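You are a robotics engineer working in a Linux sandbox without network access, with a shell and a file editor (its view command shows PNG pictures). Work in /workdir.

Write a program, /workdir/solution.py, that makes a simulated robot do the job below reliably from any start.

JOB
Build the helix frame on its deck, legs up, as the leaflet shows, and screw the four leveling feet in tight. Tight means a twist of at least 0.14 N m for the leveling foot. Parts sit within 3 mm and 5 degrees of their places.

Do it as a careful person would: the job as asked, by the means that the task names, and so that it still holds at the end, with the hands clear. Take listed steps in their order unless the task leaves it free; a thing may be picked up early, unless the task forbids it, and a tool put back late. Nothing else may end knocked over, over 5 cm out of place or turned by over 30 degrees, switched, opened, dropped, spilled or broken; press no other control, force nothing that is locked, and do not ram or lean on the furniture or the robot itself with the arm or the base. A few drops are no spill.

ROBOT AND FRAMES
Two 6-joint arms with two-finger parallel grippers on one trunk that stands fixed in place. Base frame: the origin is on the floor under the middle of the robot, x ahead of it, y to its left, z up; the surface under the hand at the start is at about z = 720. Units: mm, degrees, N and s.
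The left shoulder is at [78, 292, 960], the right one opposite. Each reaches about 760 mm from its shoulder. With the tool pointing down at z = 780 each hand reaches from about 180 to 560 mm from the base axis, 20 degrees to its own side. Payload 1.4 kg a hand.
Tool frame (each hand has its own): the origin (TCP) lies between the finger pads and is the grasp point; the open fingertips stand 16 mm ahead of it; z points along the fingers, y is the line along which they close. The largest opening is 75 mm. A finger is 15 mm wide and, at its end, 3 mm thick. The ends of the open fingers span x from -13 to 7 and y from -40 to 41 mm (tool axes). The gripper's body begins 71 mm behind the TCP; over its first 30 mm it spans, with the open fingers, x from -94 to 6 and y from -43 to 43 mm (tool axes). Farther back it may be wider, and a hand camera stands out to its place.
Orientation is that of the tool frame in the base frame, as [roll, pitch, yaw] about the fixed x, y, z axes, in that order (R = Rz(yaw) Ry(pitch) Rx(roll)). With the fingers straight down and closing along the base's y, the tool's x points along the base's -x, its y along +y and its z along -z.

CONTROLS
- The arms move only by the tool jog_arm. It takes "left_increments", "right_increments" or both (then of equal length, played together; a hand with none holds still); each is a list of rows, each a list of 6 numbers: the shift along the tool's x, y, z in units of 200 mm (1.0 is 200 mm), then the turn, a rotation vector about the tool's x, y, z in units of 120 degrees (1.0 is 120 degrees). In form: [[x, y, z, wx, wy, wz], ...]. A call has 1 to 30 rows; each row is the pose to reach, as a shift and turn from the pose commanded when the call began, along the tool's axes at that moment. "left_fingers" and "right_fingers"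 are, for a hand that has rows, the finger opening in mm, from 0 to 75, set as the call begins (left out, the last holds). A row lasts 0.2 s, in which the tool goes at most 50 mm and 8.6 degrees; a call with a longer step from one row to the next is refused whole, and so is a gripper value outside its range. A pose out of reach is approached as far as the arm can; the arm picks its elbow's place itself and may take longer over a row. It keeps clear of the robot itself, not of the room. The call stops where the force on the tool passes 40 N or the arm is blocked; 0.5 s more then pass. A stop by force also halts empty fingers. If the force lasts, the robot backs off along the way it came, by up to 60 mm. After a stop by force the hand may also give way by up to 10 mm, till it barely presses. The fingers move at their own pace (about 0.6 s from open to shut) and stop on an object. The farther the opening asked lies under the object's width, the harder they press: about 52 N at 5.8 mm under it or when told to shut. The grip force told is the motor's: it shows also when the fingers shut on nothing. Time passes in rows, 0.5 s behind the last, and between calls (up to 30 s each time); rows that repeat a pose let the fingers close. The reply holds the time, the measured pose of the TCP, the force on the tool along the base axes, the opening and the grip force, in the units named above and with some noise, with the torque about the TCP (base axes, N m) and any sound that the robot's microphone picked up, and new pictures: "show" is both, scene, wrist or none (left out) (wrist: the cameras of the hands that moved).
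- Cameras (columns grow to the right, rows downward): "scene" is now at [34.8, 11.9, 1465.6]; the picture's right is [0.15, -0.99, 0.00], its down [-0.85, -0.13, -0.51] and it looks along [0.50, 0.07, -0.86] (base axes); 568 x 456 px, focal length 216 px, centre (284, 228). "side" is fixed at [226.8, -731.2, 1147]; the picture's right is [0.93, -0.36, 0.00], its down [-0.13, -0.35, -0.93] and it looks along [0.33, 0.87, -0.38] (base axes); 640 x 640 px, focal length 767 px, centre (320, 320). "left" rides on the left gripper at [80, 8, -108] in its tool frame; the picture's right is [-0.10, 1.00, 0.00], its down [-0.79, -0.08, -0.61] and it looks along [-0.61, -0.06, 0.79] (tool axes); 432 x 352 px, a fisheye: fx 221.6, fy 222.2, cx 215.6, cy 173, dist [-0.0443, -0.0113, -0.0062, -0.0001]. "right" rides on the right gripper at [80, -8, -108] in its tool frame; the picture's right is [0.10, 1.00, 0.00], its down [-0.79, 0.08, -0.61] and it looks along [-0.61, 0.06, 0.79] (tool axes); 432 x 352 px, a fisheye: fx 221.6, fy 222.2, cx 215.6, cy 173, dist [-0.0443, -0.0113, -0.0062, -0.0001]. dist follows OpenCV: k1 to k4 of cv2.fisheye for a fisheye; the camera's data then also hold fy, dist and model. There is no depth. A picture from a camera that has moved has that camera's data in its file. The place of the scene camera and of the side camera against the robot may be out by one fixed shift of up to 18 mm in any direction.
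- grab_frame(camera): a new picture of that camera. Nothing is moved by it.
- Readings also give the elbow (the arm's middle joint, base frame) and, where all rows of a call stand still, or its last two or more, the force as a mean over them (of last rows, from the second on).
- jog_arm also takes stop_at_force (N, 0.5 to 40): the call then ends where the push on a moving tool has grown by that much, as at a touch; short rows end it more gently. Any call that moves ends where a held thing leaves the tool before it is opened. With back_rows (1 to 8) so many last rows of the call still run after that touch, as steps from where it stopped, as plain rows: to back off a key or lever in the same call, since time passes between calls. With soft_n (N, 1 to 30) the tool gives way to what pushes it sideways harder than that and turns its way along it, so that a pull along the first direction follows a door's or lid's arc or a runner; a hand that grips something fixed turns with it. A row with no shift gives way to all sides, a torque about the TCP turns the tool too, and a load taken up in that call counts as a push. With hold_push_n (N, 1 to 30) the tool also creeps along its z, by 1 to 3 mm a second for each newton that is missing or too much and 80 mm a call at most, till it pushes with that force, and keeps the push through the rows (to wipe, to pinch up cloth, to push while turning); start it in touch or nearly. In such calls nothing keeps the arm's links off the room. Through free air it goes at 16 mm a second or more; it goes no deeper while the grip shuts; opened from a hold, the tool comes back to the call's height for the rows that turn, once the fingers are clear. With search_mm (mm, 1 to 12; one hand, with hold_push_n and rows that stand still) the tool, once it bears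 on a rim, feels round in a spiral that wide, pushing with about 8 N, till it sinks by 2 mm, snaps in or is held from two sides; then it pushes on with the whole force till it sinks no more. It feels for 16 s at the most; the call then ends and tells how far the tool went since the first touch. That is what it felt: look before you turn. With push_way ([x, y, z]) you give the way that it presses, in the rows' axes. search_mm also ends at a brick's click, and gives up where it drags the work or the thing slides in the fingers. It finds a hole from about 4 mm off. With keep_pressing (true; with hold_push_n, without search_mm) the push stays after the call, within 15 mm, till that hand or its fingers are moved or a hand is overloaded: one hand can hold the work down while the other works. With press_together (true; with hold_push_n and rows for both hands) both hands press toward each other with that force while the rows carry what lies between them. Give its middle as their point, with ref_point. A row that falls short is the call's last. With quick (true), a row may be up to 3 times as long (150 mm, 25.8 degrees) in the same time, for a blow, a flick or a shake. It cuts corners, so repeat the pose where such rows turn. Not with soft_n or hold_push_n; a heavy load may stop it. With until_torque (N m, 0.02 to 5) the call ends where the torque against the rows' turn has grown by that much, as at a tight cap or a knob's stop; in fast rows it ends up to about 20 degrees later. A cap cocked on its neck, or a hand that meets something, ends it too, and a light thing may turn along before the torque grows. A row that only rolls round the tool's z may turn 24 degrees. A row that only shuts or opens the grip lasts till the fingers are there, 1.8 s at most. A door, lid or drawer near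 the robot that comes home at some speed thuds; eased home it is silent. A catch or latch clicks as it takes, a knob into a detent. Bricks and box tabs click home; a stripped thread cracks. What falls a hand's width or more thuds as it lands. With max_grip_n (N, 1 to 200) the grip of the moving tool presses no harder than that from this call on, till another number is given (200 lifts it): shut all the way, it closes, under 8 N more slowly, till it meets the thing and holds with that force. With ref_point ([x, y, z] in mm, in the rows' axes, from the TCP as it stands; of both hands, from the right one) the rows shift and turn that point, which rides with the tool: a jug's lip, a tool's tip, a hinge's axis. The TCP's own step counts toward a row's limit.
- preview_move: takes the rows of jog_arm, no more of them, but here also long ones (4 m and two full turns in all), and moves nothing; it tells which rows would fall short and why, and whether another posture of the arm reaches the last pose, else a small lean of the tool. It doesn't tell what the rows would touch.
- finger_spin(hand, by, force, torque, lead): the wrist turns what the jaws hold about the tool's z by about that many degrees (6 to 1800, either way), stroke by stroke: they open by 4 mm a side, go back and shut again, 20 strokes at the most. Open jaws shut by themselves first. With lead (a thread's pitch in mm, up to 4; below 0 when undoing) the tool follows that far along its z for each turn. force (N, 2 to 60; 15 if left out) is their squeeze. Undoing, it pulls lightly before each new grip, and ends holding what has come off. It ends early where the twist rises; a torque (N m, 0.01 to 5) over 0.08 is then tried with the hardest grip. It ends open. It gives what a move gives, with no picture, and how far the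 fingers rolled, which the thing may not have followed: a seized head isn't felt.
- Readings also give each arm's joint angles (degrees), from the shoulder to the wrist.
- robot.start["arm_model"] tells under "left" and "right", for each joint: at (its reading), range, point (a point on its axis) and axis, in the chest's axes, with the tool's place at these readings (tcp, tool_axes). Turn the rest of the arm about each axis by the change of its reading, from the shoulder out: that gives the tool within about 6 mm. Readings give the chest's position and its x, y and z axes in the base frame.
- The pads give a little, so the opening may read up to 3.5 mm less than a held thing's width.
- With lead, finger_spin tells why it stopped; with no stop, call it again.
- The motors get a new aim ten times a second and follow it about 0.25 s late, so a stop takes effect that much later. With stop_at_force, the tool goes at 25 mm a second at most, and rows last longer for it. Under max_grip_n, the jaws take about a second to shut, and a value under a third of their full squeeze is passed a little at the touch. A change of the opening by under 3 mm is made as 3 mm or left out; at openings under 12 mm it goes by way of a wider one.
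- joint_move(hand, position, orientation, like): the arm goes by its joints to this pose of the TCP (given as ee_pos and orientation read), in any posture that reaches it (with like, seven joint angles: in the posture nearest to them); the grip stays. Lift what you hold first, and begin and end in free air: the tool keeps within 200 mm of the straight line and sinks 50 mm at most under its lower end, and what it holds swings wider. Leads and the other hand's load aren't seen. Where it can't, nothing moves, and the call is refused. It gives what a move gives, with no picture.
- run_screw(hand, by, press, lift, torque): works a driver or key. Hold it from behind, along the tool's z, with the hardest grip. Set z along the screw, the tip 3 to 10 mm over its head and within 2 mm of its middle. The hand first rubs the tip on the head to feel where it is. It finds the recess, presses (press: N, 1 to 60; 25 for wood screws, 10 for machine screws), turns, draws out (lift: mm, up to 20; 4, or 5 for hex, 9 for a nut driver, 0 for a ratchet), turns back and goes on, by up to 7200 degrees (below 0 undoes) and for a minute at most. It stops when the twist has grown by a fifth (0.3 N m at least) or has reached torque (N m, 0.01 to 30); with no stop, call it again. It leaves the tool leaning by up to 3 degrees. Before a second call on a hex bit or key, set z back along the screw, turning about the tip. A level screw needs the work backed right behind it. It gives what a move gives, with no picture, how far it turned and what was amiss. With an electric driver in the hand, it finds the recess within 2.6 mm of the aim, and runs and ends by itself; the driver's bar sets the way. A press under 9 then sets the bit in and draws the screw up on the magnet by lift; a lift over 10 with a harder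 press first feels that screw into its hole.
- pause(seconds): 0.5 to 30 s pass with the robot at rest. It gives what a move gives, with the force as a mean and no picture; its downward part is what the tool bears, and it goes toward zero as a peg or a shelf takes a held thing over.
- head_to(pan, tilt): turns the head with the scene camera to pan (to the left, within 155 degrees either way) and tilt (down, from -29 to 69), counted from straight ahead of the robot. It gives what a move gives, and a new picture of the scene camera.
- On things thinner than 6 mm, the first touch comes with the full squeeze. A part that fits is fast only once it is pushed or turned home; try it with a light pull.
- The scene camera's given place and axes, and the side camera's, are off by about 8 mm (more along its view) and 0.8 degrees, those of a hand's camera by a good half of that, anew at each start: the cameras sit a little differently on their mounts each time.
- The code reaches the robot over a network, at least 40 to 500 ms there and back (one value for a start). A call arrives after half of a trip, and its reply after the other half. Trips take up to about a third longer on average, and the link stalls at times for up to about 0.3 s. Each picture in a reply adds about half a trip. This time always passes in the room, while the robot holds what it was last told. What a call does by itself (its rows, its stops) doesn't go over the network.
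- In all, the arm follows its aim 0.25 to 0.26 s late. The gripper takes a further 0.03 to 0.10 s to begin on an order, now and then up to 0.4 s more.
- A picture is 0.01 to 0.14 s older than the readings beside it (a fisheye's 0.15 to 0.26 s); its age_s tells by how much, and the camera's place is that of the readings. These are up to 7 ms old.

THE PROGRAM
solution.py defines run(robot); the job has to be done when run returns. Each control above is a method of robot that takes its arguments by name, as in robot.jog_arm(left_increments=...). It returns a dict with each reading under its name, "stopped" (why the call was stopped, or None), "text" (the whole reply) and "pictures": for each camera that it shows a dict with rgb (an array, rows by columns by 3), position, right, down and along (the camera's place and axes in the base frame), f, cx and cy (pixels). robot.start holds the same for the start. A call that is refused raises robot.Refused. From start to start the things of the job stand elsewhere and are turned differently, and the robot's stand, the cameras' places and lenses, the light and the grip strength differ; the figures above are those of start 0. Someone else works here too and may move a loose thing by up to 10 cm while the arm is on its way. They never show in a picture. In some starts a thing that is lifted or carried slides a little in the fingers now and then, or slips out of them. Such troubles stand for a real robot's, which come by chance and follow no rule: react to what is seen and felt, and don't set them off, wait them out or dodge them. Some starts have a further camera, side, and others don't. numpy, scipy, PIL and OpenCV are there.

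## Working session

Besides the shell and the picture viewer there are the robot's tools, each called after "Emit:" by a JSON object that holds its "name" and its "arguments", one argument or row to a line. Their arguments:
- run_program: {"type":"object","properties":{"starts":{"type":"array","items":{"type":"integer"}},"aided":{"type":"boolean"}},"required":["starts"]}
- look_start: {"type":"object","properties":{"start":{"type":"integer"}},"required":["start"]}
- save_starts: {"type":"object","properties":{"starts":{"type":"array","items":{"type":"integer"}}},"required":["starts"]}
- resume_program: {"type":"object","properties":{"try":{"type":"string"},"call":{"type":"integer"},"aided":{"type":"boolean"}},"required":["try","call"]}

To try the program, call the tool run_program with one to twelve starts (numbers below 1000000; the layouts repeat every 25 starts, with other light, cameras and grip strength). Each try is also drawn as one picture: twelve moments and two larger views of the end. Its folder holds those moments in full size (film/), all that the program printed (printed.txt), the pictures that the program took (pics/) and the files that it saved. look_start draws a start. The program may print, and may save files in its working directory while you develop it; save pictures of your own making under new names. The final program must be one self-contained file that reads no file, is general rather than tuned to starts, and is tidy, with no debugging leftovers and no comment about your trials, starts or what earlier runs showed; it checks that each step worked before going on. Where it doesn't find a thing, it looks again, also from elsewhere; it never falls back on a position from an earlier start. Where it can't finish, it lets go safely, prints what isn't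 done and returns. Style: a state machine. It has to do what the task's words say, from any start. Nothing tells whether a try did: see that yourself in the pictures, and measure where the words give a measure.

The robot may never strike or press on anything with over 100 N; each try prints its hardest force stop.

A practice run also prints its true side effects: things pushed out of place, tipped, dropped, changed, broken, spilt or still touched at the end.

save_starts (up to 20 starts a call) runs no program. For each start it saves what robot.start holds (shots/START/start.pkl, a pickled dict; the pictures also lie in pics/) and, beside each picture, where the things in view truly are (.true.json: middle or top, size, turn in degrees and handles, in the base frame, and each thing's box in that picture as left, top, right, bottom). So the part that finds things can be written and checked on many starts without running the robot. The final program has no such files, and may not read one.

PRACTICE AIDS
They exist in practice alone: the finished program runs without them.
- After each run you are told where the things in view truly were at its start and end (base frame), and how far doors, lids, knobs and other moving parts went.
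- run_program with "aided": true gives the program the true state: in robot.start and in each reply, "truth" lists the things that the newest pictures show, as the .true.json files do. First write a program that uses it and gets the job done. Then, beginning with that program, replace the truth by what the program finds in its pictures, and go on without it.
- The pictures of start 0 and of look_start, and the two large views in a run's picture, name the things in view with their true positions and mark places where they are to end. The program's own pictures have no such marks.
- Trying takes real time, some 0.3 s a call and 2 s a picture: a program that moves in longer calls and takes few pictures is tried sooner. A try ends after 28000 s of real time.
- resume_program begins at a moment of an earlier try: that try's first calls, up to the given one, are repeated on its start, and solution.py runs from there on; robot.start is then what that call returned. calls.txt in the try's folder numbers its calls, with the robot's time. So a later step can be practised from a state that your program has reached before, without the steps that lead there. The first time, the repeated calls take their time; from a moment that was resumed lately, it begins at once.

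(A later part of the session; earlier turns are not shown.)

```bash
cd /workdir/runs/004_start0/pics; python3 -c "
import cv2, numpy as np
ims=[cv2.resize(cv2.imread(f+'.png'),None,fx=1.7,fy=1.7,interpolation=cv2.INTER_CUBIC) for f in ('003_left','080_left','081_left','083_right')]
cv2.imwrite('/tmp/a.png',np.vstack([np.hstack(ims[:2]),np.hstack(ims[2:])]))
"; cd /workdir/dev; cat > kin.py <<'EOF'
import numpy as np
from scipy.spatial.transform import Rotation as Rot
def rot(axis, deg):
    return Rot.from_rotvec(np.asarray(axis,float)*np.radians(deg)).as_matrix()
class Kin:
    def __init__(s, m, chest=(0,0,960)):
        keep=[0,1,3,4,5,6]
        s.at=np.array(m['at'])[keep]; s.ax=np.array(m['axis'])[keep]; s.ax/=np.linalg.norm(s.ax,axis=1)[:,None]
        s.pt=np.array(m['point'])[keep]+chest; s.rng=np.array(m['range'])[keep]
        s.M=np.eye(4); s.M[:3,:3]=Rot.from_matrix(np.array(m['tool_axes']).T).as_matrix(); s.M[:3,3]=np.array(m['tcp'])+chest
    def fk(s,q,jac=False):
        T=np.eye(4);P=[];A=[]
        for i in range(6):
            P.append(T[:3,:3]@s.pt[i]+T[:3,3]);A.append(T[:3,:3]@s.ax[i])
            R=rot(s.ax[i],q[i]-s.at[i]);M=np.eye(4);M[:3,:3]=R;M[:3,3]=s.pt[i]-R@s.pt[i];T=T@M
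        T=T@s.M
        if not jac: return T
        P=np.array(P);A=np.array(A)
        return T,np.vstack([np.cross(A,T[:3,3]-P).T*np.pi/180,A.T])
    def ik(s,T,q):
        q=np.array(q,float)
        for _ in range(50):
            F,J=s.fk(q,True)
            e=np.r_[T[:3,3]-F[:3,3],Rot.from_matrix(T[:3,:3]@F[:3,:3].T).as_rotvec(degrees=True)]
            if abs(e).max()<1e-3: break
            d=np.linalg.solve(J.T@J+1e-3*np.eye(6),J.T@e); q+=d*min(1,15/abs(d).max())
        return q
EOF
python3 -c "
from kin import *
import pickle
np.set_printoptions(precision=2,suppress=True,linewidth=160)
d=pickle.load(open('../shots/0/start.pkl','rb'));K=Kin(d['arm_model']['left'])
log=pickle.load(open('../runs/004_start0/log.pkl','rb'))
q0=None
for h,T,r in log[:52]:
    if h!='left':continue
    q=np.array(r['left_joint angles'])[[0,1,3,4,5,6]];qc=K.ik(T,q)
    if q0 is None or abs(qc-q0).max()>8: q0=qc
    print(T[:3,3],qc-q0,q-qc)
"
```

```text
[420. 100. 900.] [0. 0. 0. 0. 0. 0.] [-0.54 -1.08  1.09 -0.52 -0.1  -0.54]
[470. 120. 830.] [0. 0. 0. 0. 0. 0.] [-0.03 -1.33  1.69  0.14 -0.1   0.07]
[471. 120. 830.] [-0.04  0.3  -0.56  0.26  0.   -0.04] [ 0.02 -1.03  1.15 -0.03 -0.1   0.11]
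[472. 120. 830.] [-0.09  0.6  -1.12  0.53 -0.   -0.09] [ 0.06 -1.13  1.31 -0.29 -0.    0.15]
[473. 120. 830.] [-0.13  0.9  -1.7   0.8  -0.   -0.13] [ 0.1  -1.03  1.09 -0.46 -0.    0.2 ]
[474. 120. 830.] [-0.17  1.21 -2.28  1.07 -0.   -0.17] [ 0.15 -0.94  0.97 -0.53 -0.    0.24]
[475. 120. 830.] [-0.21  1.52 -2.87  1.35 -0.   -0.21] [ 0.19 -0.75  0.76 -0.61 -0.    0.28]
[476. 120. 830.] [-0.26  1.84 -3.47  1.63 -0.   -0.26] [ 0.23 -0.77  0.56 -0.49 -0.    0.32]
[477. 120. 830.] [-0.3   2.16 -4.08  1.92 -0.   -0.3 ] [ 0.27 -0.69  0.37 -0.38 -0.    0.36]
[478. 120. 830.] [-0.34  2.49 -4.7   2.21 -0.   -0.34] [ 0.31 -0.72  0.39 -0.37 -0.    0.41]
[477. 120. 830.] [-0.3   2.16 -4.08  1.92 -0.   -0.3 ] [ 0.17 -0.49 -0.13 -0.08 -0.    0.36]
[476. 120. 830.] [-0.26  1.84 -3.47  1.63 -0.   -0.26] [ 0.13 -0.27 -0.54  0.11 -0.    0.32]
[475. 120. 830.] [-0.21  1.52 -2.87  1.35  0.   -0.21] [ 0.09  0.05 -0.94  0.39 -0.    0.28]
[474. 120. 830.] [-0.17  1.21 -2.28  1.07  0.   -0.17] [ 0.15  0.26 -0.73  0.57 -0.    0.24]
[473. 120. 830.] [-0.13  0.9  -1.7   0.8   0.   -0.13] [ 0.1   0.47 -0.61  0.54 -0.    0.2 ]
[472. 120. 830.] [-0.09  0.6  -1.13  0.53  0.   -0.09] [ 0.06  0.77 -0.79  0.71 -0.    0.15]
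[471. 120. 830.] [-0.04  0.3  -0.56  0.26  0.   -0.04] [ 0.02  0.97 -0.65  0.57 -0.    0.11]
[470. 120. 830.] [ 0.  0. -0.  0.  0. -0.] [-0.03  1.07 -0.01  0.24 -0.    0.07]
[469. 120. 830.] [ 0.04 -0.29  0.55 -0.26  0.    0.04] [ 0.03  1.16 -0.36  0.49 -0.    0.02]
[468. 120. 830.] [ 0.09 -0.58  1.1  -0.51  0.    0.09] [-0.01  1.25 -0.51  0.55 -0.   -0.02]
[468. 121. 830.] [-0.02 -0.7   1.31 -0.61  0.   -0.02] [-0.    1.37 -0.72  0.65 -0.    0.09]
[468. 122. 830.] [-0.13 -0.81  1.52 -0.71  0.   -0.13] [ 0.01  1.38 -0.63  0.65 -0.    0.1 ]
[468. 123. 830.] [-0.24 -0.92  1.73 -0.81  0.   -0.24] [ 0.12  1.29 -0.44  0.54 -0.    0.21]
[468. 124. 830.] [-0.35 -1.04  1.94 -0.91  0.   -0.35] [ 0.23  1.31 -0.65  0.64 -0.    0.32]
[468. 125. 830.] [-0.46 -1.15  2.15 -1.    0.   -0.46] [ 0.24  1.42 -0.76  0.64 -0.    0.43]
[468. 126. 830.] [-0.57 -1.26  2.35 -1.1   0.   -0.57] [ 0.35  1.53 -0.96  0.73 -0.    0.44]
[468. 127. 830.] [-0.68 -1.37  2.56 -1.19  0.   -0.68] [ 0.36  1.53 -0.97  0.73 -0.    0.45]
[468. 128. 830.] [-0.79 -1.47  2.76 -1.28  0.   -0.79] [ 0.27  1.44 -0.97  0.82 -0.    0.46]
[468. 127. 830.] [-0.68 -1.37  2.56 -1.19  0.   -0.68] [ 0.16  1.23 -0.57  0.63 -0.    0.35]
[468. 126. 830.] [-0.57 -1.26  2.35 -1.1   0.   -0.57] [ 0.05  1.13 -0.26  0.53 -0.    0.24]
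[468. 125. 830.] [-0.46 -1.15  2.15 -1.    0.   -0.46] [ 0.04  1.02 -0.16  0.44 -0.    0.13]
[468. 124. 830.] [-0.35 -1.04  1.94 -0.91  0.   -0.35] [-0.07  0.91  0.05  0.34 -0.    0.02]
[468. 123. 830.] [-0.24 -0.92  1.73 -0.81  0.   -0.24] [-0.08  0.79  0.16  0.34 -0.   -0.09]
[468. 122. 830.] [-0.13 -0.81  1.52 -0.71 -0.   -0.13] [-0.09  0.68  0.37  0.25 -0.   -0.2 ]
[468. 121. 830.] [-0.02 -0.7   1.31 -0.61 -0.   -0.02] [-0.2   0.67  0.48  0.15 -0.   -0.31]
[468. 120. 830.] [ 0.09 -0.58  1.1  -0.51 -0.    0.09] [-0.21  0.55  0.59  0.05 -0.   -0.32]
[468. 119. 830.] [ 0.2  -0.47  0.88 -0.41 -0.    0.2 ] [-0.32  0.44  0.61 -0.05 -0.   -0.43]
[468. 118. 830.] [ 0.31 -0.35  0.66 -0.31 -0.    0.31] [-0.33  0.32  0.53 -0.06 -0.   -0.44]
[468. 118. 832.] [ 0.31 -0.45  0.38  0.07 -0.    0.31] [-0.33  0.42  0.81 -0.43 -0.   -0.44]
[468. 118. 834.] [ 0.31 -0.54  0.09  0.45 -0.    0.31] [-0.33  0.51  0.8  -0.51 -0.   -0.34]
[468. 118. 836.] [ 0.31 -0.63 -0.2   0.83 -0.    0.31] [-0.33  0.6   0.69 -0.59 -0.   -0.34]
[468. 118. 838.] [ 0.31 -0.71 -0.5   1.21 -0.    0.31] [-0.33  0.68  0.89 -0.68 -0.   -0.34]
[468. 118. 840.] [ 0.31 -0.79 -0.81  1.6  -0.    0.31] [-0.23  0.76  0.9  -0.67 -0.1  -0.34]
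[468. 118. 842.] [ 0.31 -0.87 -1.13  1.99 -0.    0.31] [-0.23  0.84  1.01 -0.66 -0.1  -0.24]
[468. 118. 840.] [ 0.31 -0.79 -0.81  1.6  -0.    0.31] [-0.23  0.76  0.6  -0.37 -0.   -0.34]
[468. 118. 838.] [ 0.31 -0.71 -0.5   1.21 -0.    0.31] [-0.23  0.68  0.39  0.02 -0.   -0.34]
[468. 118. 836.] [ 0.31 -0.63 -0.2   0.83 -0.    0.31] [-0.23  0.6   0.09  0.41 -0.   -0.34]
[468. 118. 834.] [ 0.31 -0.54  0.09  0.45 -0.    0.31] [-0.23  0.51 -0.2   0.79 -0.1  -0.24]
[468. 118. 832.] [ 0.31 -0.45  0.38  0.07  0.    0.31] [-0.13  0.32 -0.39  0.57 -0.1  -0.24]
[468. 118. 830.] [ 0.31 -0.35  0.66 -0.31  0.    0.31] [-0.13  0.22 -0.57  0.64 -0.1  -0.24]
[468. 118. 830.] [ 0.26 -0.4   0.75 -0.35  0.    0.76] [-0.09  0.27  0.04  0.28 -0.   -0.3 ]
```

View /tmp/a.png

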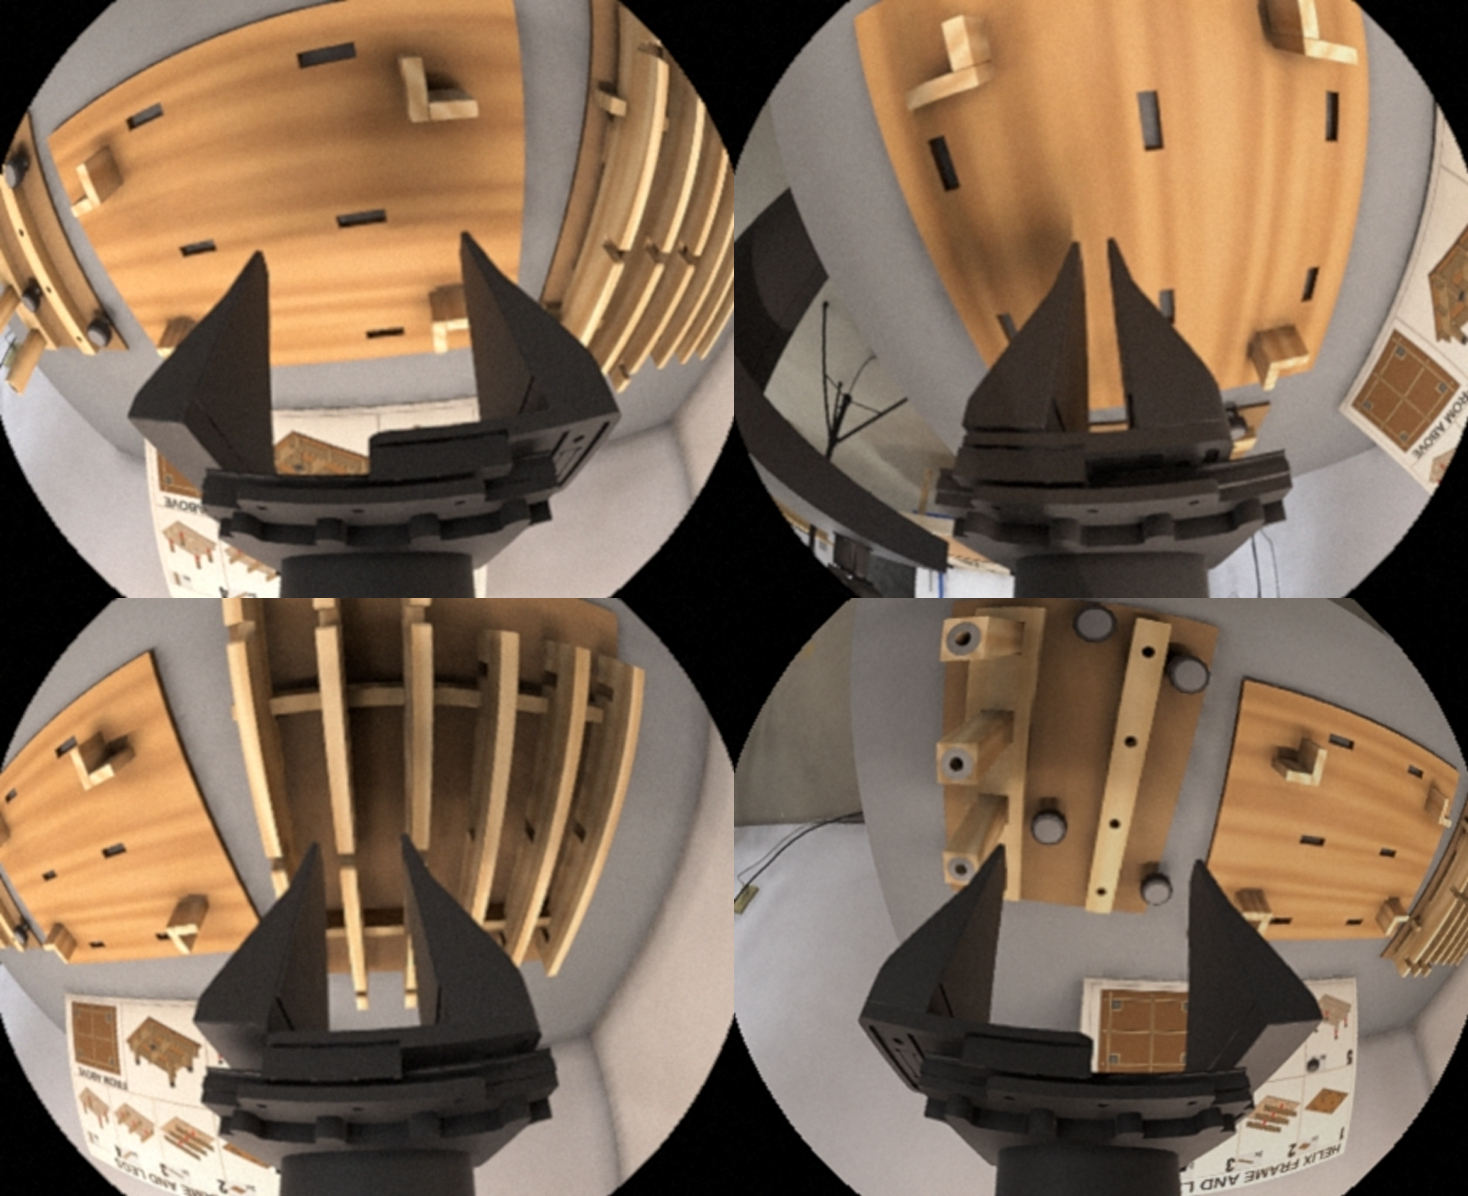

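```bash
cd /workdir/dev; cat > cam0.py <<'EOF'
import numpy as np, cv2, json, pickle, glob
from scipy.spatial.transform import Rotation as Rot
def loadpic(base):
    p=json.load(open(base+'.json')); p['rgb']=cv2.imread(base+'.png')[:,:,::-1].copy(); return p
def campose(p):
    T=np.eye(4); T[:3,:3]=Rot.from_matrix(np.array([p['right'],p['down'],p['along']]).T).as_matrix(); T[:3,3]=p['position']; return T
def proj(p,X):
    x,y,z=X[...,0],X[...,1],X[...,2]
    if 'dist' in p:
        r=np.hypot(x,y)+1e-9; th=np.arctan2(r,z); t2=th*th; k=p['dist']
        s=th*(1+t2*(k[0]+t2*(k[1]+t2*(k[2]+t2*k[3]))))/r
        return np.stack([p['f']*x*s+p['cx'],p['fy']*y*s+p['cy']],-1)
    return np.stack([p['f']*x/z+p['cx'],p['f']*y/z+p['cy']],-1)
def things(s):
    seen={}
    for f in sorted(glob.glob(f'/workdir/shots/{s}/pics/*.true.json')):
        for t in json.load(open(f))['things']: seen[(t['name'],tuple(t['centre']))]=t
    return list(seen.values())
def planar(x,y,z,yaw):
    T=np.eye(4);T[:3,:3]=Rot.from_euler('z',yaw,degrees=True).as_matrix();T[:3,3]=x,y,z;return T
def rect(p,Tcam,T,xr,yr,z,sc):
    X,Y=np.meshgrid(np.arange(xr[0],xr[1],1/sc),np.arange(yr[1],yr[0],-1/sc))
    M=np.linalg.inv(Tcam)@T
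    uv=proj(p,np.stack([X,Y,X*0+z],-1)@M[:3,:3].T+M[:3,3]).astype(np.float32)
    return cv2.remap(p['rgb'],uv[...,0],uv[...,1],cv2.INTER_CUBIC)
EOF
python3 -c "
from cam0 import *
out=[]
for s in (1,3,5,20,22,23,12,15):
    p=loadpic(f'../shots/{s}/pics/000_scene')
    im=rect(p,campose(p),planar(0,0,720,-90),(-700,700),(100,1100),0,0.5)[:,:,::-1].copy()
    for x in range(200,1100,100): cv2.line(im,(0,(1100-x)//2),(20,(1100-x)//2),(0,0,255));cv2.putText(im,str(x),(22,(1100-x)//2+4),0,.4,(0,0,255))
    for y in range(-600,700,200): cv2.putText(im,str(y),((700-y)//2-12,495),0,.4,(0,0,255))
    cv2.putText(im,'S%d'%s,(60,20),0,.7,(0,0,255))
    out.append(im)
cv2.imwrite('/tmp/a.png',np.vstack([np.hstack(out[i:i+2]) for i in (0,2,4)]))
"
```

```text
(no output)
```

View /tmp/a.png

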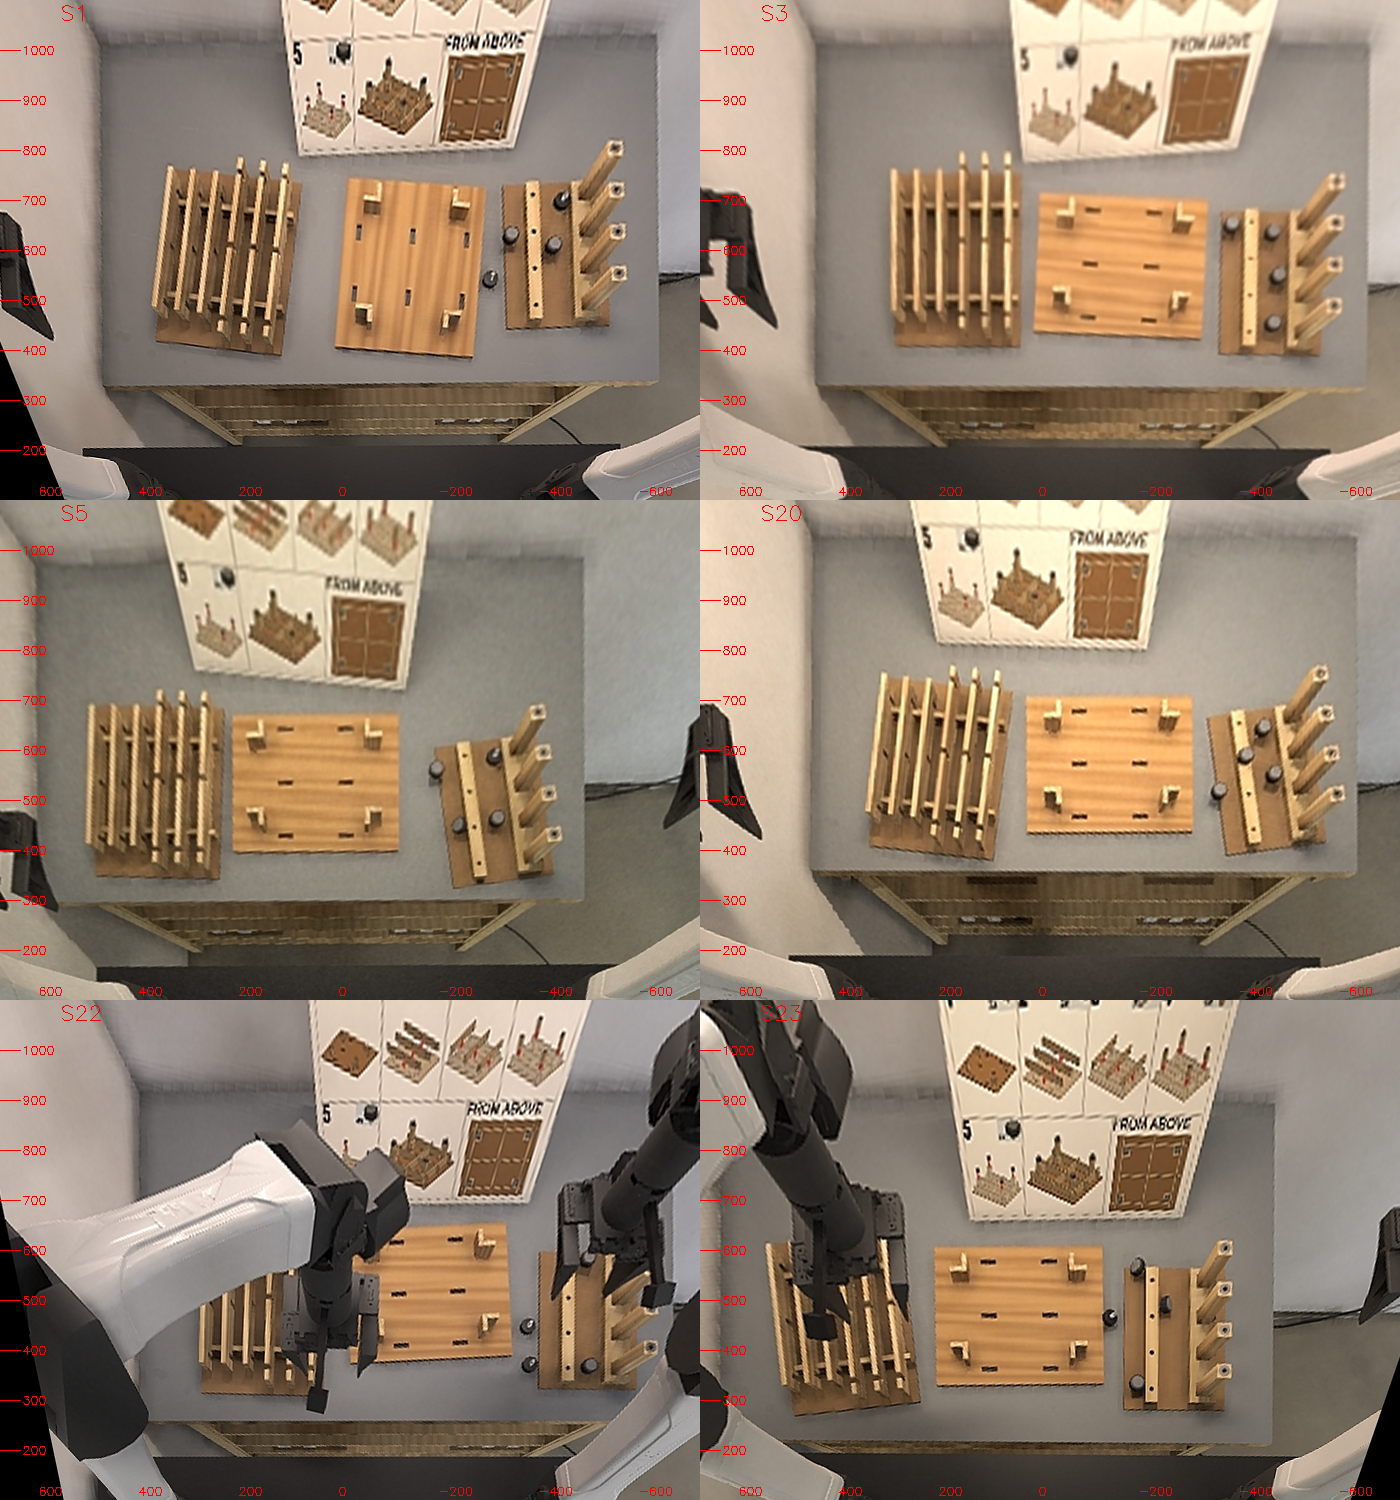

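```bash
cd /workdir/dev; python3 -c "
from cam0 import *
def grid(im,xr,yr,sc,step=20):
    im=im[:,:,::-1].copy()
    for x in range(int(np.ceil(xr[0]/step))*step,xr[1],step):
        u=int((x-xr[0])*sc); cv2.line(im,(u,0),(u,8),(255,0,0));cv2.putText(im,str(x),(u-12,20),0,.35,(255,0,0))
    for y in range(int(np.ceil(yr[0]/step))*step,yr[1],step):
        v=int((yr[1]-y)*sc); cv2.line(im,(0,v),(8,v),(255,0,0));cv2.putText(im,str(y),(10,v+4),0,.35,(255,0,0))
    return im
p=loadpic('../shots/2/pics/000_side')
T=planar(375,-62,0,2)
a=grid(rect(p,campose(p),T,(-200,200),(-170,170),728,2),(-200,200),(-170,170),2)
b=grid(rect(p,campose(p),T,(-200,200),(-170,170),761,2),(-200,200),(-170,170),2)
p=loadpic('../shots/5/pics/000_side')
T=planar(529,288-4.5,0,-2)@np.array([[1,0,0,0],[0,0,-1,0],[0,1,0,0],[0,0,0,1.]])
c=grid(rect(p,campose(p),T,(-200,200),(700,800),0,4),(-200,200),(700,800),4,10)
cv2.imwrite('/tmp/a.png',np.vstack([np.hstack([a,b]),c]))
"
```

```text
(no output)
```

View /tmp/a.png

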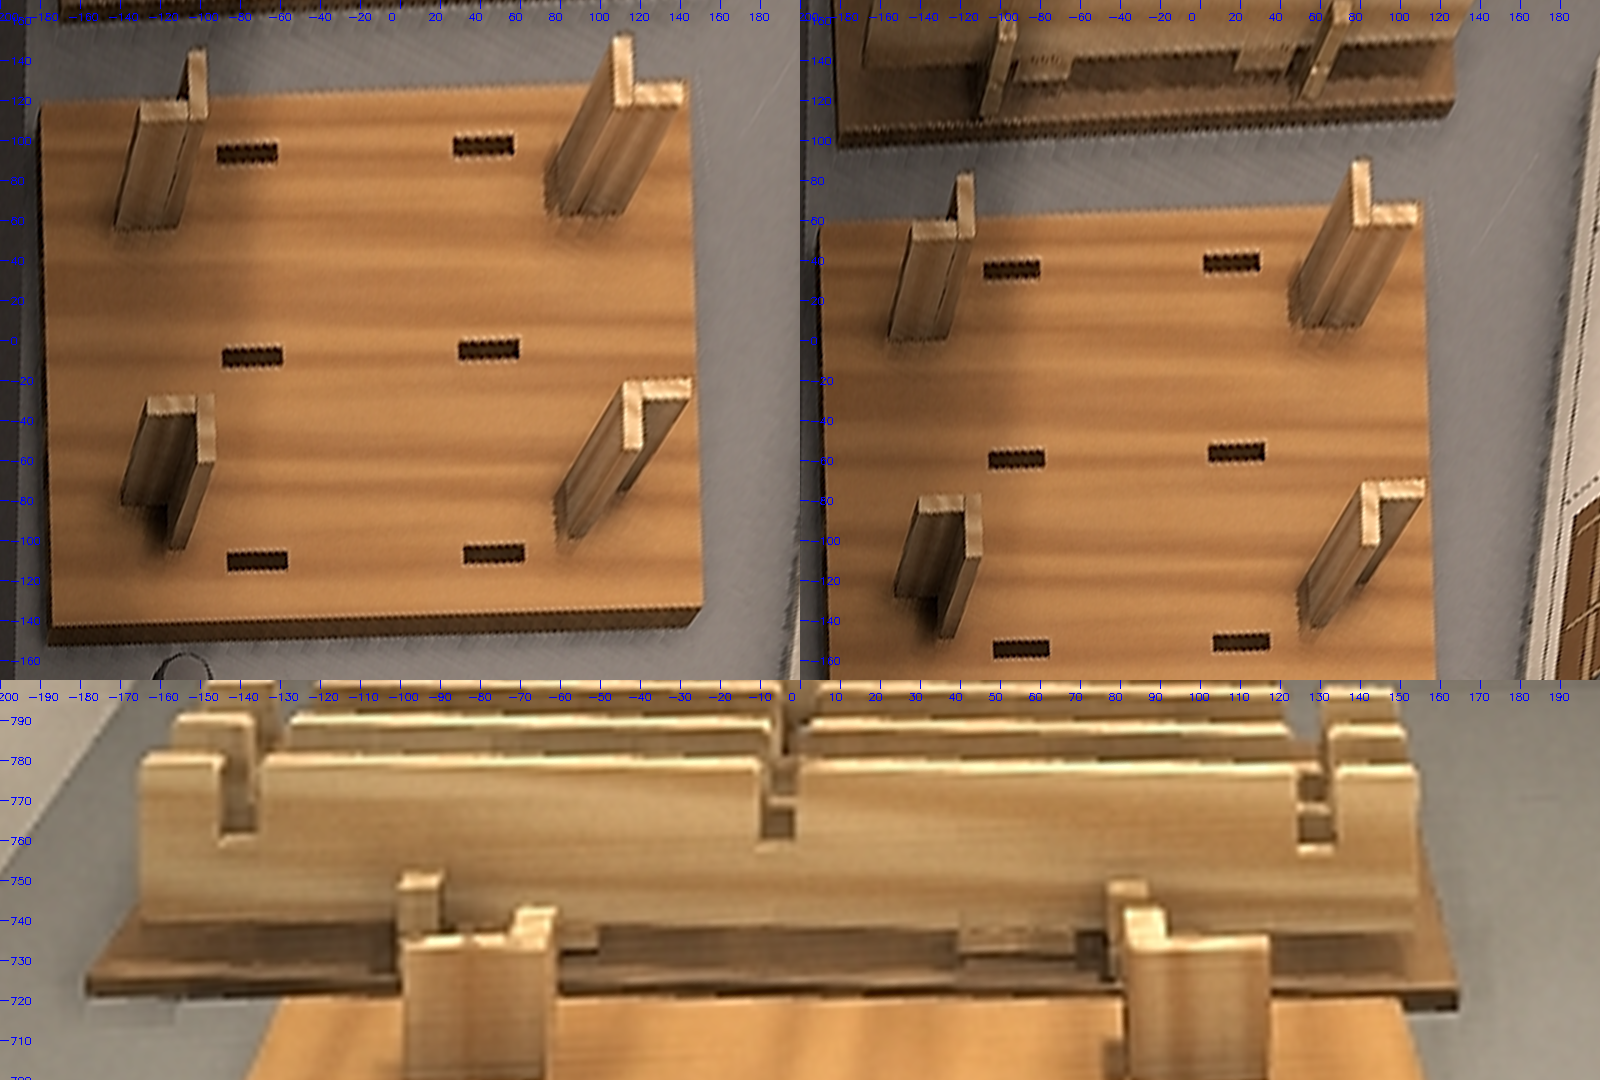

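```bash
mkdir -p /workdir/dev/src; cd /workdir/dev/src; cat > 10_geom.py <<'EOF'
import itertools
import math

import cv2
import numpy as np
from scipy import ndimage

# ---------------------------------------------------------------- geometry

EX, EY, EZ = np.eye(3)


def rot(vector):
    """Rotation matrix of a rotation vector given in degrees."""
    return cv2.Rodrigues(np.radians(np.asarray(vector, float)))[0]


def rotvec(matrix):
    """Rotation vector, in degrees, of a rotation matrix."""
    m = matrix
    v = np.array([m[2, 1] - m[1, 2], m[0, 2] - m[2, 0], m[1, 0] - m[0, 1]]) / 2
    sine, cosine = norm(v), (np.trace(m) - 1) / 2
    if sine < 1e-6:
        return np.degrees(v if cosine > 0 else cv2.Rodrigues(np.ascontiguousarray(m))[0].ravel())
    return v / sine * math.degrees(math.atan2(sine, cosine))


def norm(v):
    return math.sqrt(float(np.dot(v, v)))


def unit(v):
    return np.asarray(v, float) / (norm(v) + 1e-12)


def rigid(matrix=None, place=(0, 0, 0)):
    pose = np.eye(4)
    if matrix is not None:
        pose[:3, :3] = matrix
    pose[:3, 3] = place
    return pose


def shift(x=0.0, y=0.0, z=0.0):
    return rigid(None, (x, y, z))


def turn(x=0.0, y=0.0, z=0.0):
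    return rigid(rot((x, y, z)))


def planar(x, y, z, yaw):
    return rigid(rot((0, 0, yaw)), (x, y, z))


def twist(six):
    return rigid(rot(six[3:6]), six[:3])


def inv(pose):
    return rigid(pose[:3, :3].T, -pose[:3, :3].T @ pose[:3, 3])


def carry(pose, points):
    return np.asarray(points, float) @ pose[:3, :3].T + pose[:3, 3]


def gap(start, goal):
    """Shift and turn from one pose to another, along the axes that both are given in."""
    return np.r_[goal[:3, 3] - start[:3, 3], rotvec(goal[:3, :3] @ start[:3, :3].T)]


def nudge(pose, six):
    """The pose shifted, and turned about its own origin, along the outer axes."""
    return rigid(rot(six[3:6]) @ pose[:3, :3], pose[:3, 3] + six[:3])


def yaw_of(pose):
    return math.degrees(math.atan2(pose[1, 0], pose[0, 0]))


def wrap(angle, period=360.0):
    return (angle + period / 2) % period - period / 2


def square_up(matrix):
    u, _, vt = np.linalg.svd(np.asarray(matrix, float))
    return u @ vt
EOF
cat > 20_shape.py <<'EOF'
# ---------------------------------------------------------------- shapes

ORANGE = (0.8, 0.0, -0.6)  # colour directions in which a top face stands out
LIGHT = (0.45, 0.8, 0.4)


def box(x, y, z):
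    return [[min(x), min(y), min(z)], [max(x), max(y), max(z)]]


def span(middle, size):
    return middle - size / 2, middle + size / 2


def within(points, boxes, margin=0.0):
    if not len(boxes):
        return np.zeros(len(points), bool)
    p = points[:, None]
    return ((p > boxes[:, 0] - margin) & (p < boxes[:, 1] + margin)).all(2).any(1)


class Shape:
    """A body made of boxes less holes, with points spread along its outer edges."""

    def __init__(self, boxes, holes=(), step=4.0, tint=LIGHT, keep=None):
        self.boxes = np.array(boxes, float).reshape(-1, 2, 3)
        self.holes = np.array(holes, float).reshape(-1, 2, 3)
        found = [np.zeros((0, 12))]
        for low, high in [*self.boxes, *self.holes]:
            for axis in range(3):
                found += self._edges_along(low, high, axis, step)
        rows = np.unique(np.vstack(found).round(3), axis=0)
        if keep is not None:
            rows = rows[keep(rows[:, :3], rows[:, 3:6], rows[:, 6:9])]
        self.points, self.along, self.face, self.flank = (rows[:, i:i + 3] for i in (0, 3, 6, 9))
        self.tint = np.array(tint(self.points) if callable(tint) else [tint] * len(rows), float)

    def solid(self, points):
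        return within(points, self.boxes) & ~within(points, self.holes)

    def _edges_along(self, low, high, axis, step):
        """Rows of point, direction and the normals of both faces; a top face comes first."""
        a, b = [i for i in (2, 1, 0) if i != axis]
        eye = np.eye(3)
        length = high[axis] - low[axis]
        count = max(1, round(length / step))
        signs = list(itertools.product((1, -1), repeat=2))
        out = []
        for at_a, at_b in itertools.product((low[a], high[a]), (low[b], high[b])):
            p = np.zeros((count, 3))
            p[:, axis] = low[axis] + (np.arange(count) + 0.5) * length / count
            p[:, a], p[:, b] = at_a, at_b
            filled = np.array([self.solid(p + 0.05 * (i * eye[a] + j * eye[b])) for i, j in signs])
            for (i, j), here in zip(signs, filled):
                q = p[here & (filled.sum(0) == 1)]
                out.append(np.hstack([q, np.tile([*eye[axis], *(-i * eye[a]), *(-j * eye[b])], (len(q), 1))]))
        return out

    def hides(self, eye, points):
        """Which points lie behind this body as seen from eye, all in its own frame."""
        ray = points - eye
        reach = np.linalg.norm(ray, axis=1)
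        ray = ray / reach[:, None]
        ray[abs(ray) < 1e-9] = 1e-9

        def crossing(boxes, grow):
            t0 = (boxes[:, 0] - grow - eye) / ray[:, None]
            t1 = (boxes[:, 1] + grow - eye) / ray[:, None]
            return np.minimum(t0, t1).max(2), np.maximum(t0, t1).min(2)

        enter, leave = crossing(self.boxes, -0.1)
        leave = np.minimum(leave, reach[:, None] - 0.5)
        hit = (enter < leave) & (leave > 0)
        if len(self.holes):
            h_in, h_out = crossing(self.holes, 0.1)
            hit &= ~((h_in[:, None] <= enter[..., None]) & (h_out[:, None] >= leave[..., None])).any(2)
        return hit.any(1)
EOF
cat > 30_view.py <<'EOF'
# ---------------------------------------------------------------- pictures

class View:
    """One picture with its lens and the camera pose that came with it."""

    def __init__(self, picture):
        self.rgb = np.asarray(picture["rgb"])
        self.image = cv2.GaussianBlur(self.rgb.astype(np.float32), (0, 0), 0.6)
        self.focal = np.array([picture["f"], picture.get("fy", picture["f"])], float)
        self.centre = np.array([picture["cx"], picture["cy"]], float)
        self.dist = picture.get("dist")
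        axes = np.array([picture["right"], picture["down"], picture["along"]], float).T
        self.given = rigid(square_up(axes), picture["position"])
        self.pose = self.given
        self.usable = self._usable()

    def _usable(self):
        """Leaves out the rim of the picture and the robot's large black parts."""
        top = self.image.max(2)
        chroma = top - self.image.min(2)
        white = np.percentile(top, 90)
        dark = ((top < 0.42 * white) & (chroma < 0.3 * top + 4)).astype(np.uint8)
        dark = cv2.morphologyEx(dark, cv2.MORPH_OPEN, np.ones((2, 2), np.uint8))
        _, labels, stats, _ = cv2.connectedComponentsWithStats(dark)
        large = stats[:, cv2.CC_STAT_AREA] > 2500
        large[0] = False
        self.robot = large[labels]
        blocked = cv2.dilate(self.robot.astype(np.uint8), np.ones((7, 7), np.uint8)) > 0
        blocked[:3] = blocked[-3:] = True
        blocked[:, :3] = blocked[:, -3:] = True
        return ~blocked

    def _bend(self, angle):
        t = angle * angle
        k = self.dist
        return angle * (1 + t * (k[0] + t * (k[1] + t * (k[2] + t * k[3]))))

    def project(self, points):
        """Pixels of points given in the camera's frame."""
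        xy, z = points[..., :2], points[..., 2:]
        if self.dist is None:
            return xy / np.maximum(z, 1.0) * self.focal + self.centre
        radius = np.linalg.norm(xy, axis=-1, keepdims=True) + 1e-9
        angle = np.arctan2(radius, z)
        bent = self._bend(np.minimum(angle, 1.3)) + np.maximum(angle - 1.3, 0)
        return xy * bent / radius * self.focal + self.centre

    def rays(self, pixels):
        """Unit directions of pixels, in the camera's frame."""
        xy = (np.asarray(pixels, float) - self.centre) / self.focal
        radius = np.linalg.norm(xy, axis=-1, keepdims=True) + 1e-9
        angle = np.arctan(radius)
        if self.dist is not None:
            grid = np.linspace(0, 1.3, 400)
            angle = np.interp(radius, self._bend(grid), grid)
        return np.concatenate([xy / radius * np.sin(angle), np.cos(angle)], -1)

    def pixels(self, points):
        """Pixels of points given in the base frame."""
        return self.project(carry(inv(self.pose), points))

    def on_level(self, pixels, z):
        """Where the rays of these pixels meet the level z."""
        ray = self.rays(pixels) @ self.pose[:3, :3].T
        eye = self.pose[:3, 3]
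        return eye + ray * (z - eye[2]) / np.minimum(ray[..., 2:], -1e-3)

    def sample(self, pixels, image=None):
        image = self.image if image is None else image
        flat = np.asarray(pixels, np.float32).reshape(-1, 2)
        padded = np.zeros((-(-max(len(flat), 1) // 512) * 512, 2), np.float32)
        padded[:len(flat)] = flat
        out = cv2.remap(image, padded.reshape(-1, 512, 2), None, cv2.INTER_LINEAR, borderMode=cv2.BORDER_REPLICATE)
        return out.reshape(-1, *image.shape[2:])[:len(flat)].reshape(*np.shape(pixels)[:-1], *image.shape[2:])

    def clear(self, pixels, mask=None):
        mask = self.usable if mask is None else mask
        p = np.rint(pixels).astype(int)
        inside = (p >= 0).all(-1) & (p[..., 0] < mask.shape[1]) & (p[..., 1] < mask.shape[0])
        return inside & mask[p[..., 1].clip(0, mask.shape[0] - 1), p[..., 0].clip(0, mask.shape[1] - 1)]


# ---------------------------------------------------------------- fitting shapes to edges

class Trace:
    """The edge points of one shape that a view shows, and where the picture has them."""

    def __init__(self, view, bodies, index):
        shape, pose = bodies[index][:2]
        self.view, self.index = view, index
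        self.weight = bodies[index][2]
        eye = inv(pose)[:3, 3]
        sight = eye - shape.points
        sight /= np.linalg.norm(sight, axis=1)[:, None]
        face, flank = (sight * shape.face).sum(1), (sight * shape.flank).sum(1)
        pixels = view.project(carry(pose, shape.points))
        pick = np.flatnonzero(((face > 0.1) | (flank > 0.1)) & view.clear(pixels))
        for other, other_pose, _ in bodies:
            if len(pick):
                into = inv(other_pose) @ pose
                pick = pick[~other.hides(carry(into, eye), carry(into, shape.points[pick]))]
        points = shape.points[pick]
        tangent = view.project(carry(pose, points + shape.along[pick])) - pixels[pick]
        scale = np.linalg.norm(tangent, axis=1) + 1e-9
        tangent /= scale[:, None]
        normal = tangent[:, ::-1] * (1, -1)
        outward = ((view.project(carry(pose, points + shape.flank[pick])) - pixels[pick]) * normal).sum(1)
        self.normal = normal * np.where(outward < 0, -1, 1)[:, None]
        self.tangent, self.points, self.pick, self.shape = tangent, points, pick, shape
        self.signed = (shape.face[pick, 2] > 0.5) & (face[pick] > 0.1)
        self.tint = shape.tint[pick]
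        self.trust = np.where(self.signed, 1.0, 0.5) * np.clip(scale / 0.7, 0.15, 1.0)
        self.start = pixels[pick]

    def scan(self, reach):
        """Edge strength along each point's normal, in steps of half a pixel."""
        steps = np.arange(-2 * reach - 2, 2 * reach + 3) / 2
        line = self.start[:, None] + steps[:, None] * self.normal[:, None]
        profile = sum(self.view.sample(line + side * self.tangent[:, None]) for side in (-1.2, 0, 1.2)) / 3
        drop = (profile[:, :-2] - profile[:, 2:]) / (profile[:, 1:-1].mean(2, keepdims=True) + 25)
        raw = profile[:, :-2] - profile[:, 2:]
        signed = self.signed[:, None]
        self.sharp = np.where(signed, (raw * self.tint[:, None]).sum(2), np.linalg.norm(raw, axis=2))
        self.strength = np.where(signed, (drop * self.tint[:, None]).sum(2), np.linalg.norm(drop, axis=2))
        self.strength = np.maximum(self.strength, 0) * self.view.clear(line[:, 1:-1])
        self.steps = steps[1:-1]

    def match(self, reach):
        """Picks the likeliest edge within reach pixels of each point."""
        self.scan(reach)
        s = self.sharp
        peak = (s[:, 1:-1] >= s[:, :-2]) & (s[:, 1:-1] > s[:, 2:])
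        strength = np.minimum(self.strength[:, 1:-1], 0.25) * peak
        best = (strength * np.exp(-0.5 * (self.steps[1:-1] / (0.7 * reach)) ** 2)).argmax(1)
        rows = np.arange(len(s))
        a, b, c = (s[rows, best + i] for i in range(3))
        self.offset = self.steps[best + 1] + 0.25 * (a - c) / np.minimum(a - 2 * b + c, -1e-6)
        self.quality = np.clip((strength[rows, best] - 0.025) / 0.1, 0, 1)
        self.offset[self.quality == 0] = 0

    def moved(self, pose):
        return ((self.view.project(carry(pose, self.points)) - self.start) * self.normal).sum(1)


class Fit:
    """Fits parameters so that shapes lie on the edges that one or more views show.

    layout(x) gives, for each view, a list of (shape, pose in the camera's frame, weight); a
    shape of weight 0 only hides others. sigma is how far each parameter is likely to be from 0.
    """

    def __init__(self, views, layout, sigma, start=None):
        self.views, self.layout = views, layout
        self.sigma = np.array(sigma, float)
        self.x = np.zeros(len(sigma)) if start is None else np.array(start, float)

    def _trace(self):
        self.traces = [(v, Trace(view, bodies, i))
                       for v, (view, bodies) in enumerate(zip(self.views, self.layout(self.x)))
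                       for i, body in enumerate(bodies) if body[2] > 0]

    def _moved(self, x):
        scene = self.layout(x)
        return np.concatenate([t.moved(scene[v][t.index][1]) for v, t in self.traces])

    def _jacobian(self):
        steps = np.eye(len(self.x)) * 0.01
        return np.array([self._moved(self.x + step) for step in steps]).T / 0.01

    def _joined(self, name):
        return np.concatenate([getattr(t, name) for _, t in self.traces])

    def refine(self, reaches=(6, 4, 3, 2, 2)):
        for reach in reaches:
            self._trace()
            for _, trace in self.traces:
                trace.match(reach)
            jacobian, offset = self._jacobian(), self._joined("offset")
            base = np.concatenate([t.quality * t.trust * t.weight for _, t in self.traces])
            step = np.zeros(len(self.x))
            for width in np.geomspace(0.6 * reach, 0.22 * reach, 5):
                weight = base / (1 + ((offset - jacobian @ step) / width) ** 2) ** 2
                self.normal = jacobian.T @ (jacobian * weight[:, None]) + np.diag(self.sigma ** -2)
                step = np.linalg.solve(self.normal, jacobian.T @ (weight * offset) - self.x / self.sigma ** 2)
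            self.x = self.x + step
            rest = np.split(offset - jacobian @ step, np.cumsum([len(t.points) for _, t in self.traces])[:-1])
            for (_, trace), residual in zip(self.traces, rest):
                trace.residual = residual
                trace.good = (abs(residual) < 0.8) & (trace.quality > 0.15)
        self.spread = np.sqrt(np.diag(np.linalg.inv(self.normal)))
        return self

    def support(self, index=None, view=None):
        """The share of the visible edge that was found where it should be, and its amount."""
        chosen = [t for v, t in self.traces if index in (None, t.index) and view in (None, v)]
        found = sum((t.trust * t.good).sum() for t in chosen)
        return found / (sum(t.trust.sum() for t in chosen) + 1e-6), found

    def search(self, scale=1.0, reach=24, seeds=3, draws=1500):
        """Looks for the best fit within about scale times sigma of the present parameters."""
        self._trace()
        for _, trace in self.traces:
            trace.scan(reach)
        trust = np.concatenate([t.trust * t.weight for _, t in self.traces]).astype(np.float32)
        if len(trust) < 10:
            return self.refine((2,))
        strength = np.minimum(self._joined("strength"), 0.15)
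        jacobian = (2 * self._jacobian()).astype(np.float32)
        rng = np.random.default_rng(0)
        few = rng.permutation(len(trust))[:400]
        strength, jacobian, trust = strength[few], jacobian[few], trust[few]
        rows, middle = np.arange(len(few))[:, None], strength.shape[1] // 2
        sigma = self.sigma * scale

        def scores(steps, blur):
            table = ndimage.gaussian_filter1d(ndimage.maximum_filter1d(strength, int(blur) + 1), blur, mode="constant")
            table[:, [0, -1]] = 0
            at = np.rint(jacobian @ steps.T.astype(np.float32) + middle).astype(int).clip(0, 2 * middle)
            return trust @ table[rows, at] / trust.sum() - 0.0005 * ((steps / sigma) ** 2).sum(1)

        steps = rng.normal(size=(draws, len(sigma))) * sigma
        steps[0] = 0
        for blur in (6.0, 4.0, 3.0, 2.0):
            steps = steps[np.argsort(-scores(steps, blur))[:draws // 25]]
            shape = np.linalg.inv(jacobian.T @ jacobian / (len(few) * blur ** 2) + np.diag(sigma ** -2.0))
            jitter = rng.normal(size=(len(steps) * 24, len(sigma))) @ np.linalg.cholesky(shape).T * 0.6
            steps = np.vstack([steps, np.repeat(steps, 24, axis=0) + jitter])
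        starts = []
        for step in steps[np.argsort(-scores(steps, 2.0))]:
            if all(np.std(jacobian @ (step - other)) > 5 for other in starts):
                starts.append(step)
            if len(starts) == seeds:
                break
        origin, results = self.x, []
        for step in starts:
            self.x = origin + step
            share, amount = self.refine((5, 3, 2)).support()
            results.append((share * amount ** 0.5, self.x))
        self.x = max(results, key=lambda result: result[0])[1]
        return self.refine((3, 2, 2))
EOF
cd ..; cat > devlib.py <<'EOF'
import glob, json, pickle, os, sys
def source(skip=()):
    return '\n\n'.join(open(f).read() for f in sorted(glob.glob('/workdir/dev/src/*.py')) if os.path.basename(f)[:2] not in skip)
for _f in sorted(glob.glob('/workdir/dev/src/*.py')):
    exec(compile(open(_f).read(),_f,'exec'))
np.set_printoptions(precision=2,suppress=True,linewidth=170)
def loadpic(base):
    p=json.load(open(base+'.json')); p['rgb']=cv2.imread(base+'.png')[:,:,::-1].copy(); return p
def things(s):
    seen={}
    for f in sorted(glob.glob(f'/workdir/shots/{s}/pics/*.true.json')):
        for t in json.load(open(f))['things']: seen[(t['name'],tuple(t['centre']))]=t
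    return list(seen.values())
def overlay(fit,v=0,sc=2):
    view=fit.views[v]
    im=cv2.resize(view.rgb[:,:,::-1],None,fx=sc,fy=sc,interpolation=cv2.INTER_CUBIC).copy()
    scene=fit.layout(fit.x)
    for k,t in fit.traces:
        if k!=v: continue
        uv=view.project(carry(scene[v][t.index][1],t.points))
        for p,g in zip(uv,t.good):
            c=np.rint((p+0.5)*sc-0.5).astype(int)
            cv2.circle(im,(int(c[0]),int(c[1])),1,(0,200,0) if g else (255,0,255),-1)
    return im
def sheet(ims,cols,path='/tmp/a.png'):
    h=max(i.shape[0] for i in ims);w=max(i.shape[1] for i in ims)
    out=np.zeros((h*(-(-len(ims)//cols)),w*cols,3),np.uint8)
    for k,i in enumerate(ims): out[k//cols*h:k//cols*h+i.shape[0],k%cols*w:k%cols*w+i.shape[1]]=i
    cv2.imwrite(path,out)
EOF
cat > t1.py <<'EOF'
from devlib import *
import time
def deck(sl=30.5,sw=10,sx=60,sy=102,bx=106,by=73,bt=9,bl=24,t=8):
    B=[box(span(0,330),span(0,270),(0,t))]
    for i,j in itertools.product((1,-1),repeat=2):
        B+=[box((i*(bx-bt),i*bx),(j*(by-bt),j*(by+bl)),(t,41)),box((i*bx,i*(bx+bl)),(j*(by-bt),j*by),(t,41))]
    H=[box(span(x,sl),span(y,sw),(-1,t+0.01)) for x in(-sx,sx) for y in(-sy,0,sy)]
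    return Shape(B,H,step=3,tint=lambda p:np.where(p[:,2:]<20,ORANGE,(0,.6,.8)),keep=lambda p,a,f:f[:,2]>.5)
D=deck();print(len(D.points))
T=planar(503,50,720,-87)
ims=[]
for n in ('003_left','080_left','081_left','083_right'):
    v=View(loadpic('../runs/004_start0/pics/'+n))
    t0=time.time()
    f=Fit([v],lambda x:[[(D,inv(nudge(v.given,x))@T,1)]],[8,8,8,2.5,2.5,2.5]).search()
    print(n,f.x,f.spread,f.support(),time.time()-t0)
    ims.append(overlay(f,sc=1.7))
sheet(ims,2)
EOF
python3 t1.py
```

```text
732
003_left [-2.41  1.93 -9.12 -1.45 -3.98 -1.3 ] [0.56 0.5  0.43 0.1  0.13 0.08] (np.float64(0.7015576970480703), np.float64(359.7961124852755)) 0.13517379760742188
080_left [-7.81 -7.46 -7.57 -2.59 -4.   -1.01] [0.71 0.3  0.2  0.1  0.16 0.06] (np.float64(0.6397292834734623), np.float64(295.6597447874706)) 0.10073995590209961
081_left [-1.76  3.42 -9.6  -0.16 -4.26 -1.61] [1.3  0.62 1.04 0.14 0.2  0.14] (np.float64(0.8085457387422589), np.float64(297.6554018128679)) 0.11177515983581543
083_right [-0.37 -0.9   0.28 -0.28 -0.05  0.53] [1.23 0.6  1.43 0.16 0.21 0.11] (np.float64(0.8028535481050216), np.float64(309.2298543858208)) 0.11204147338867188
```

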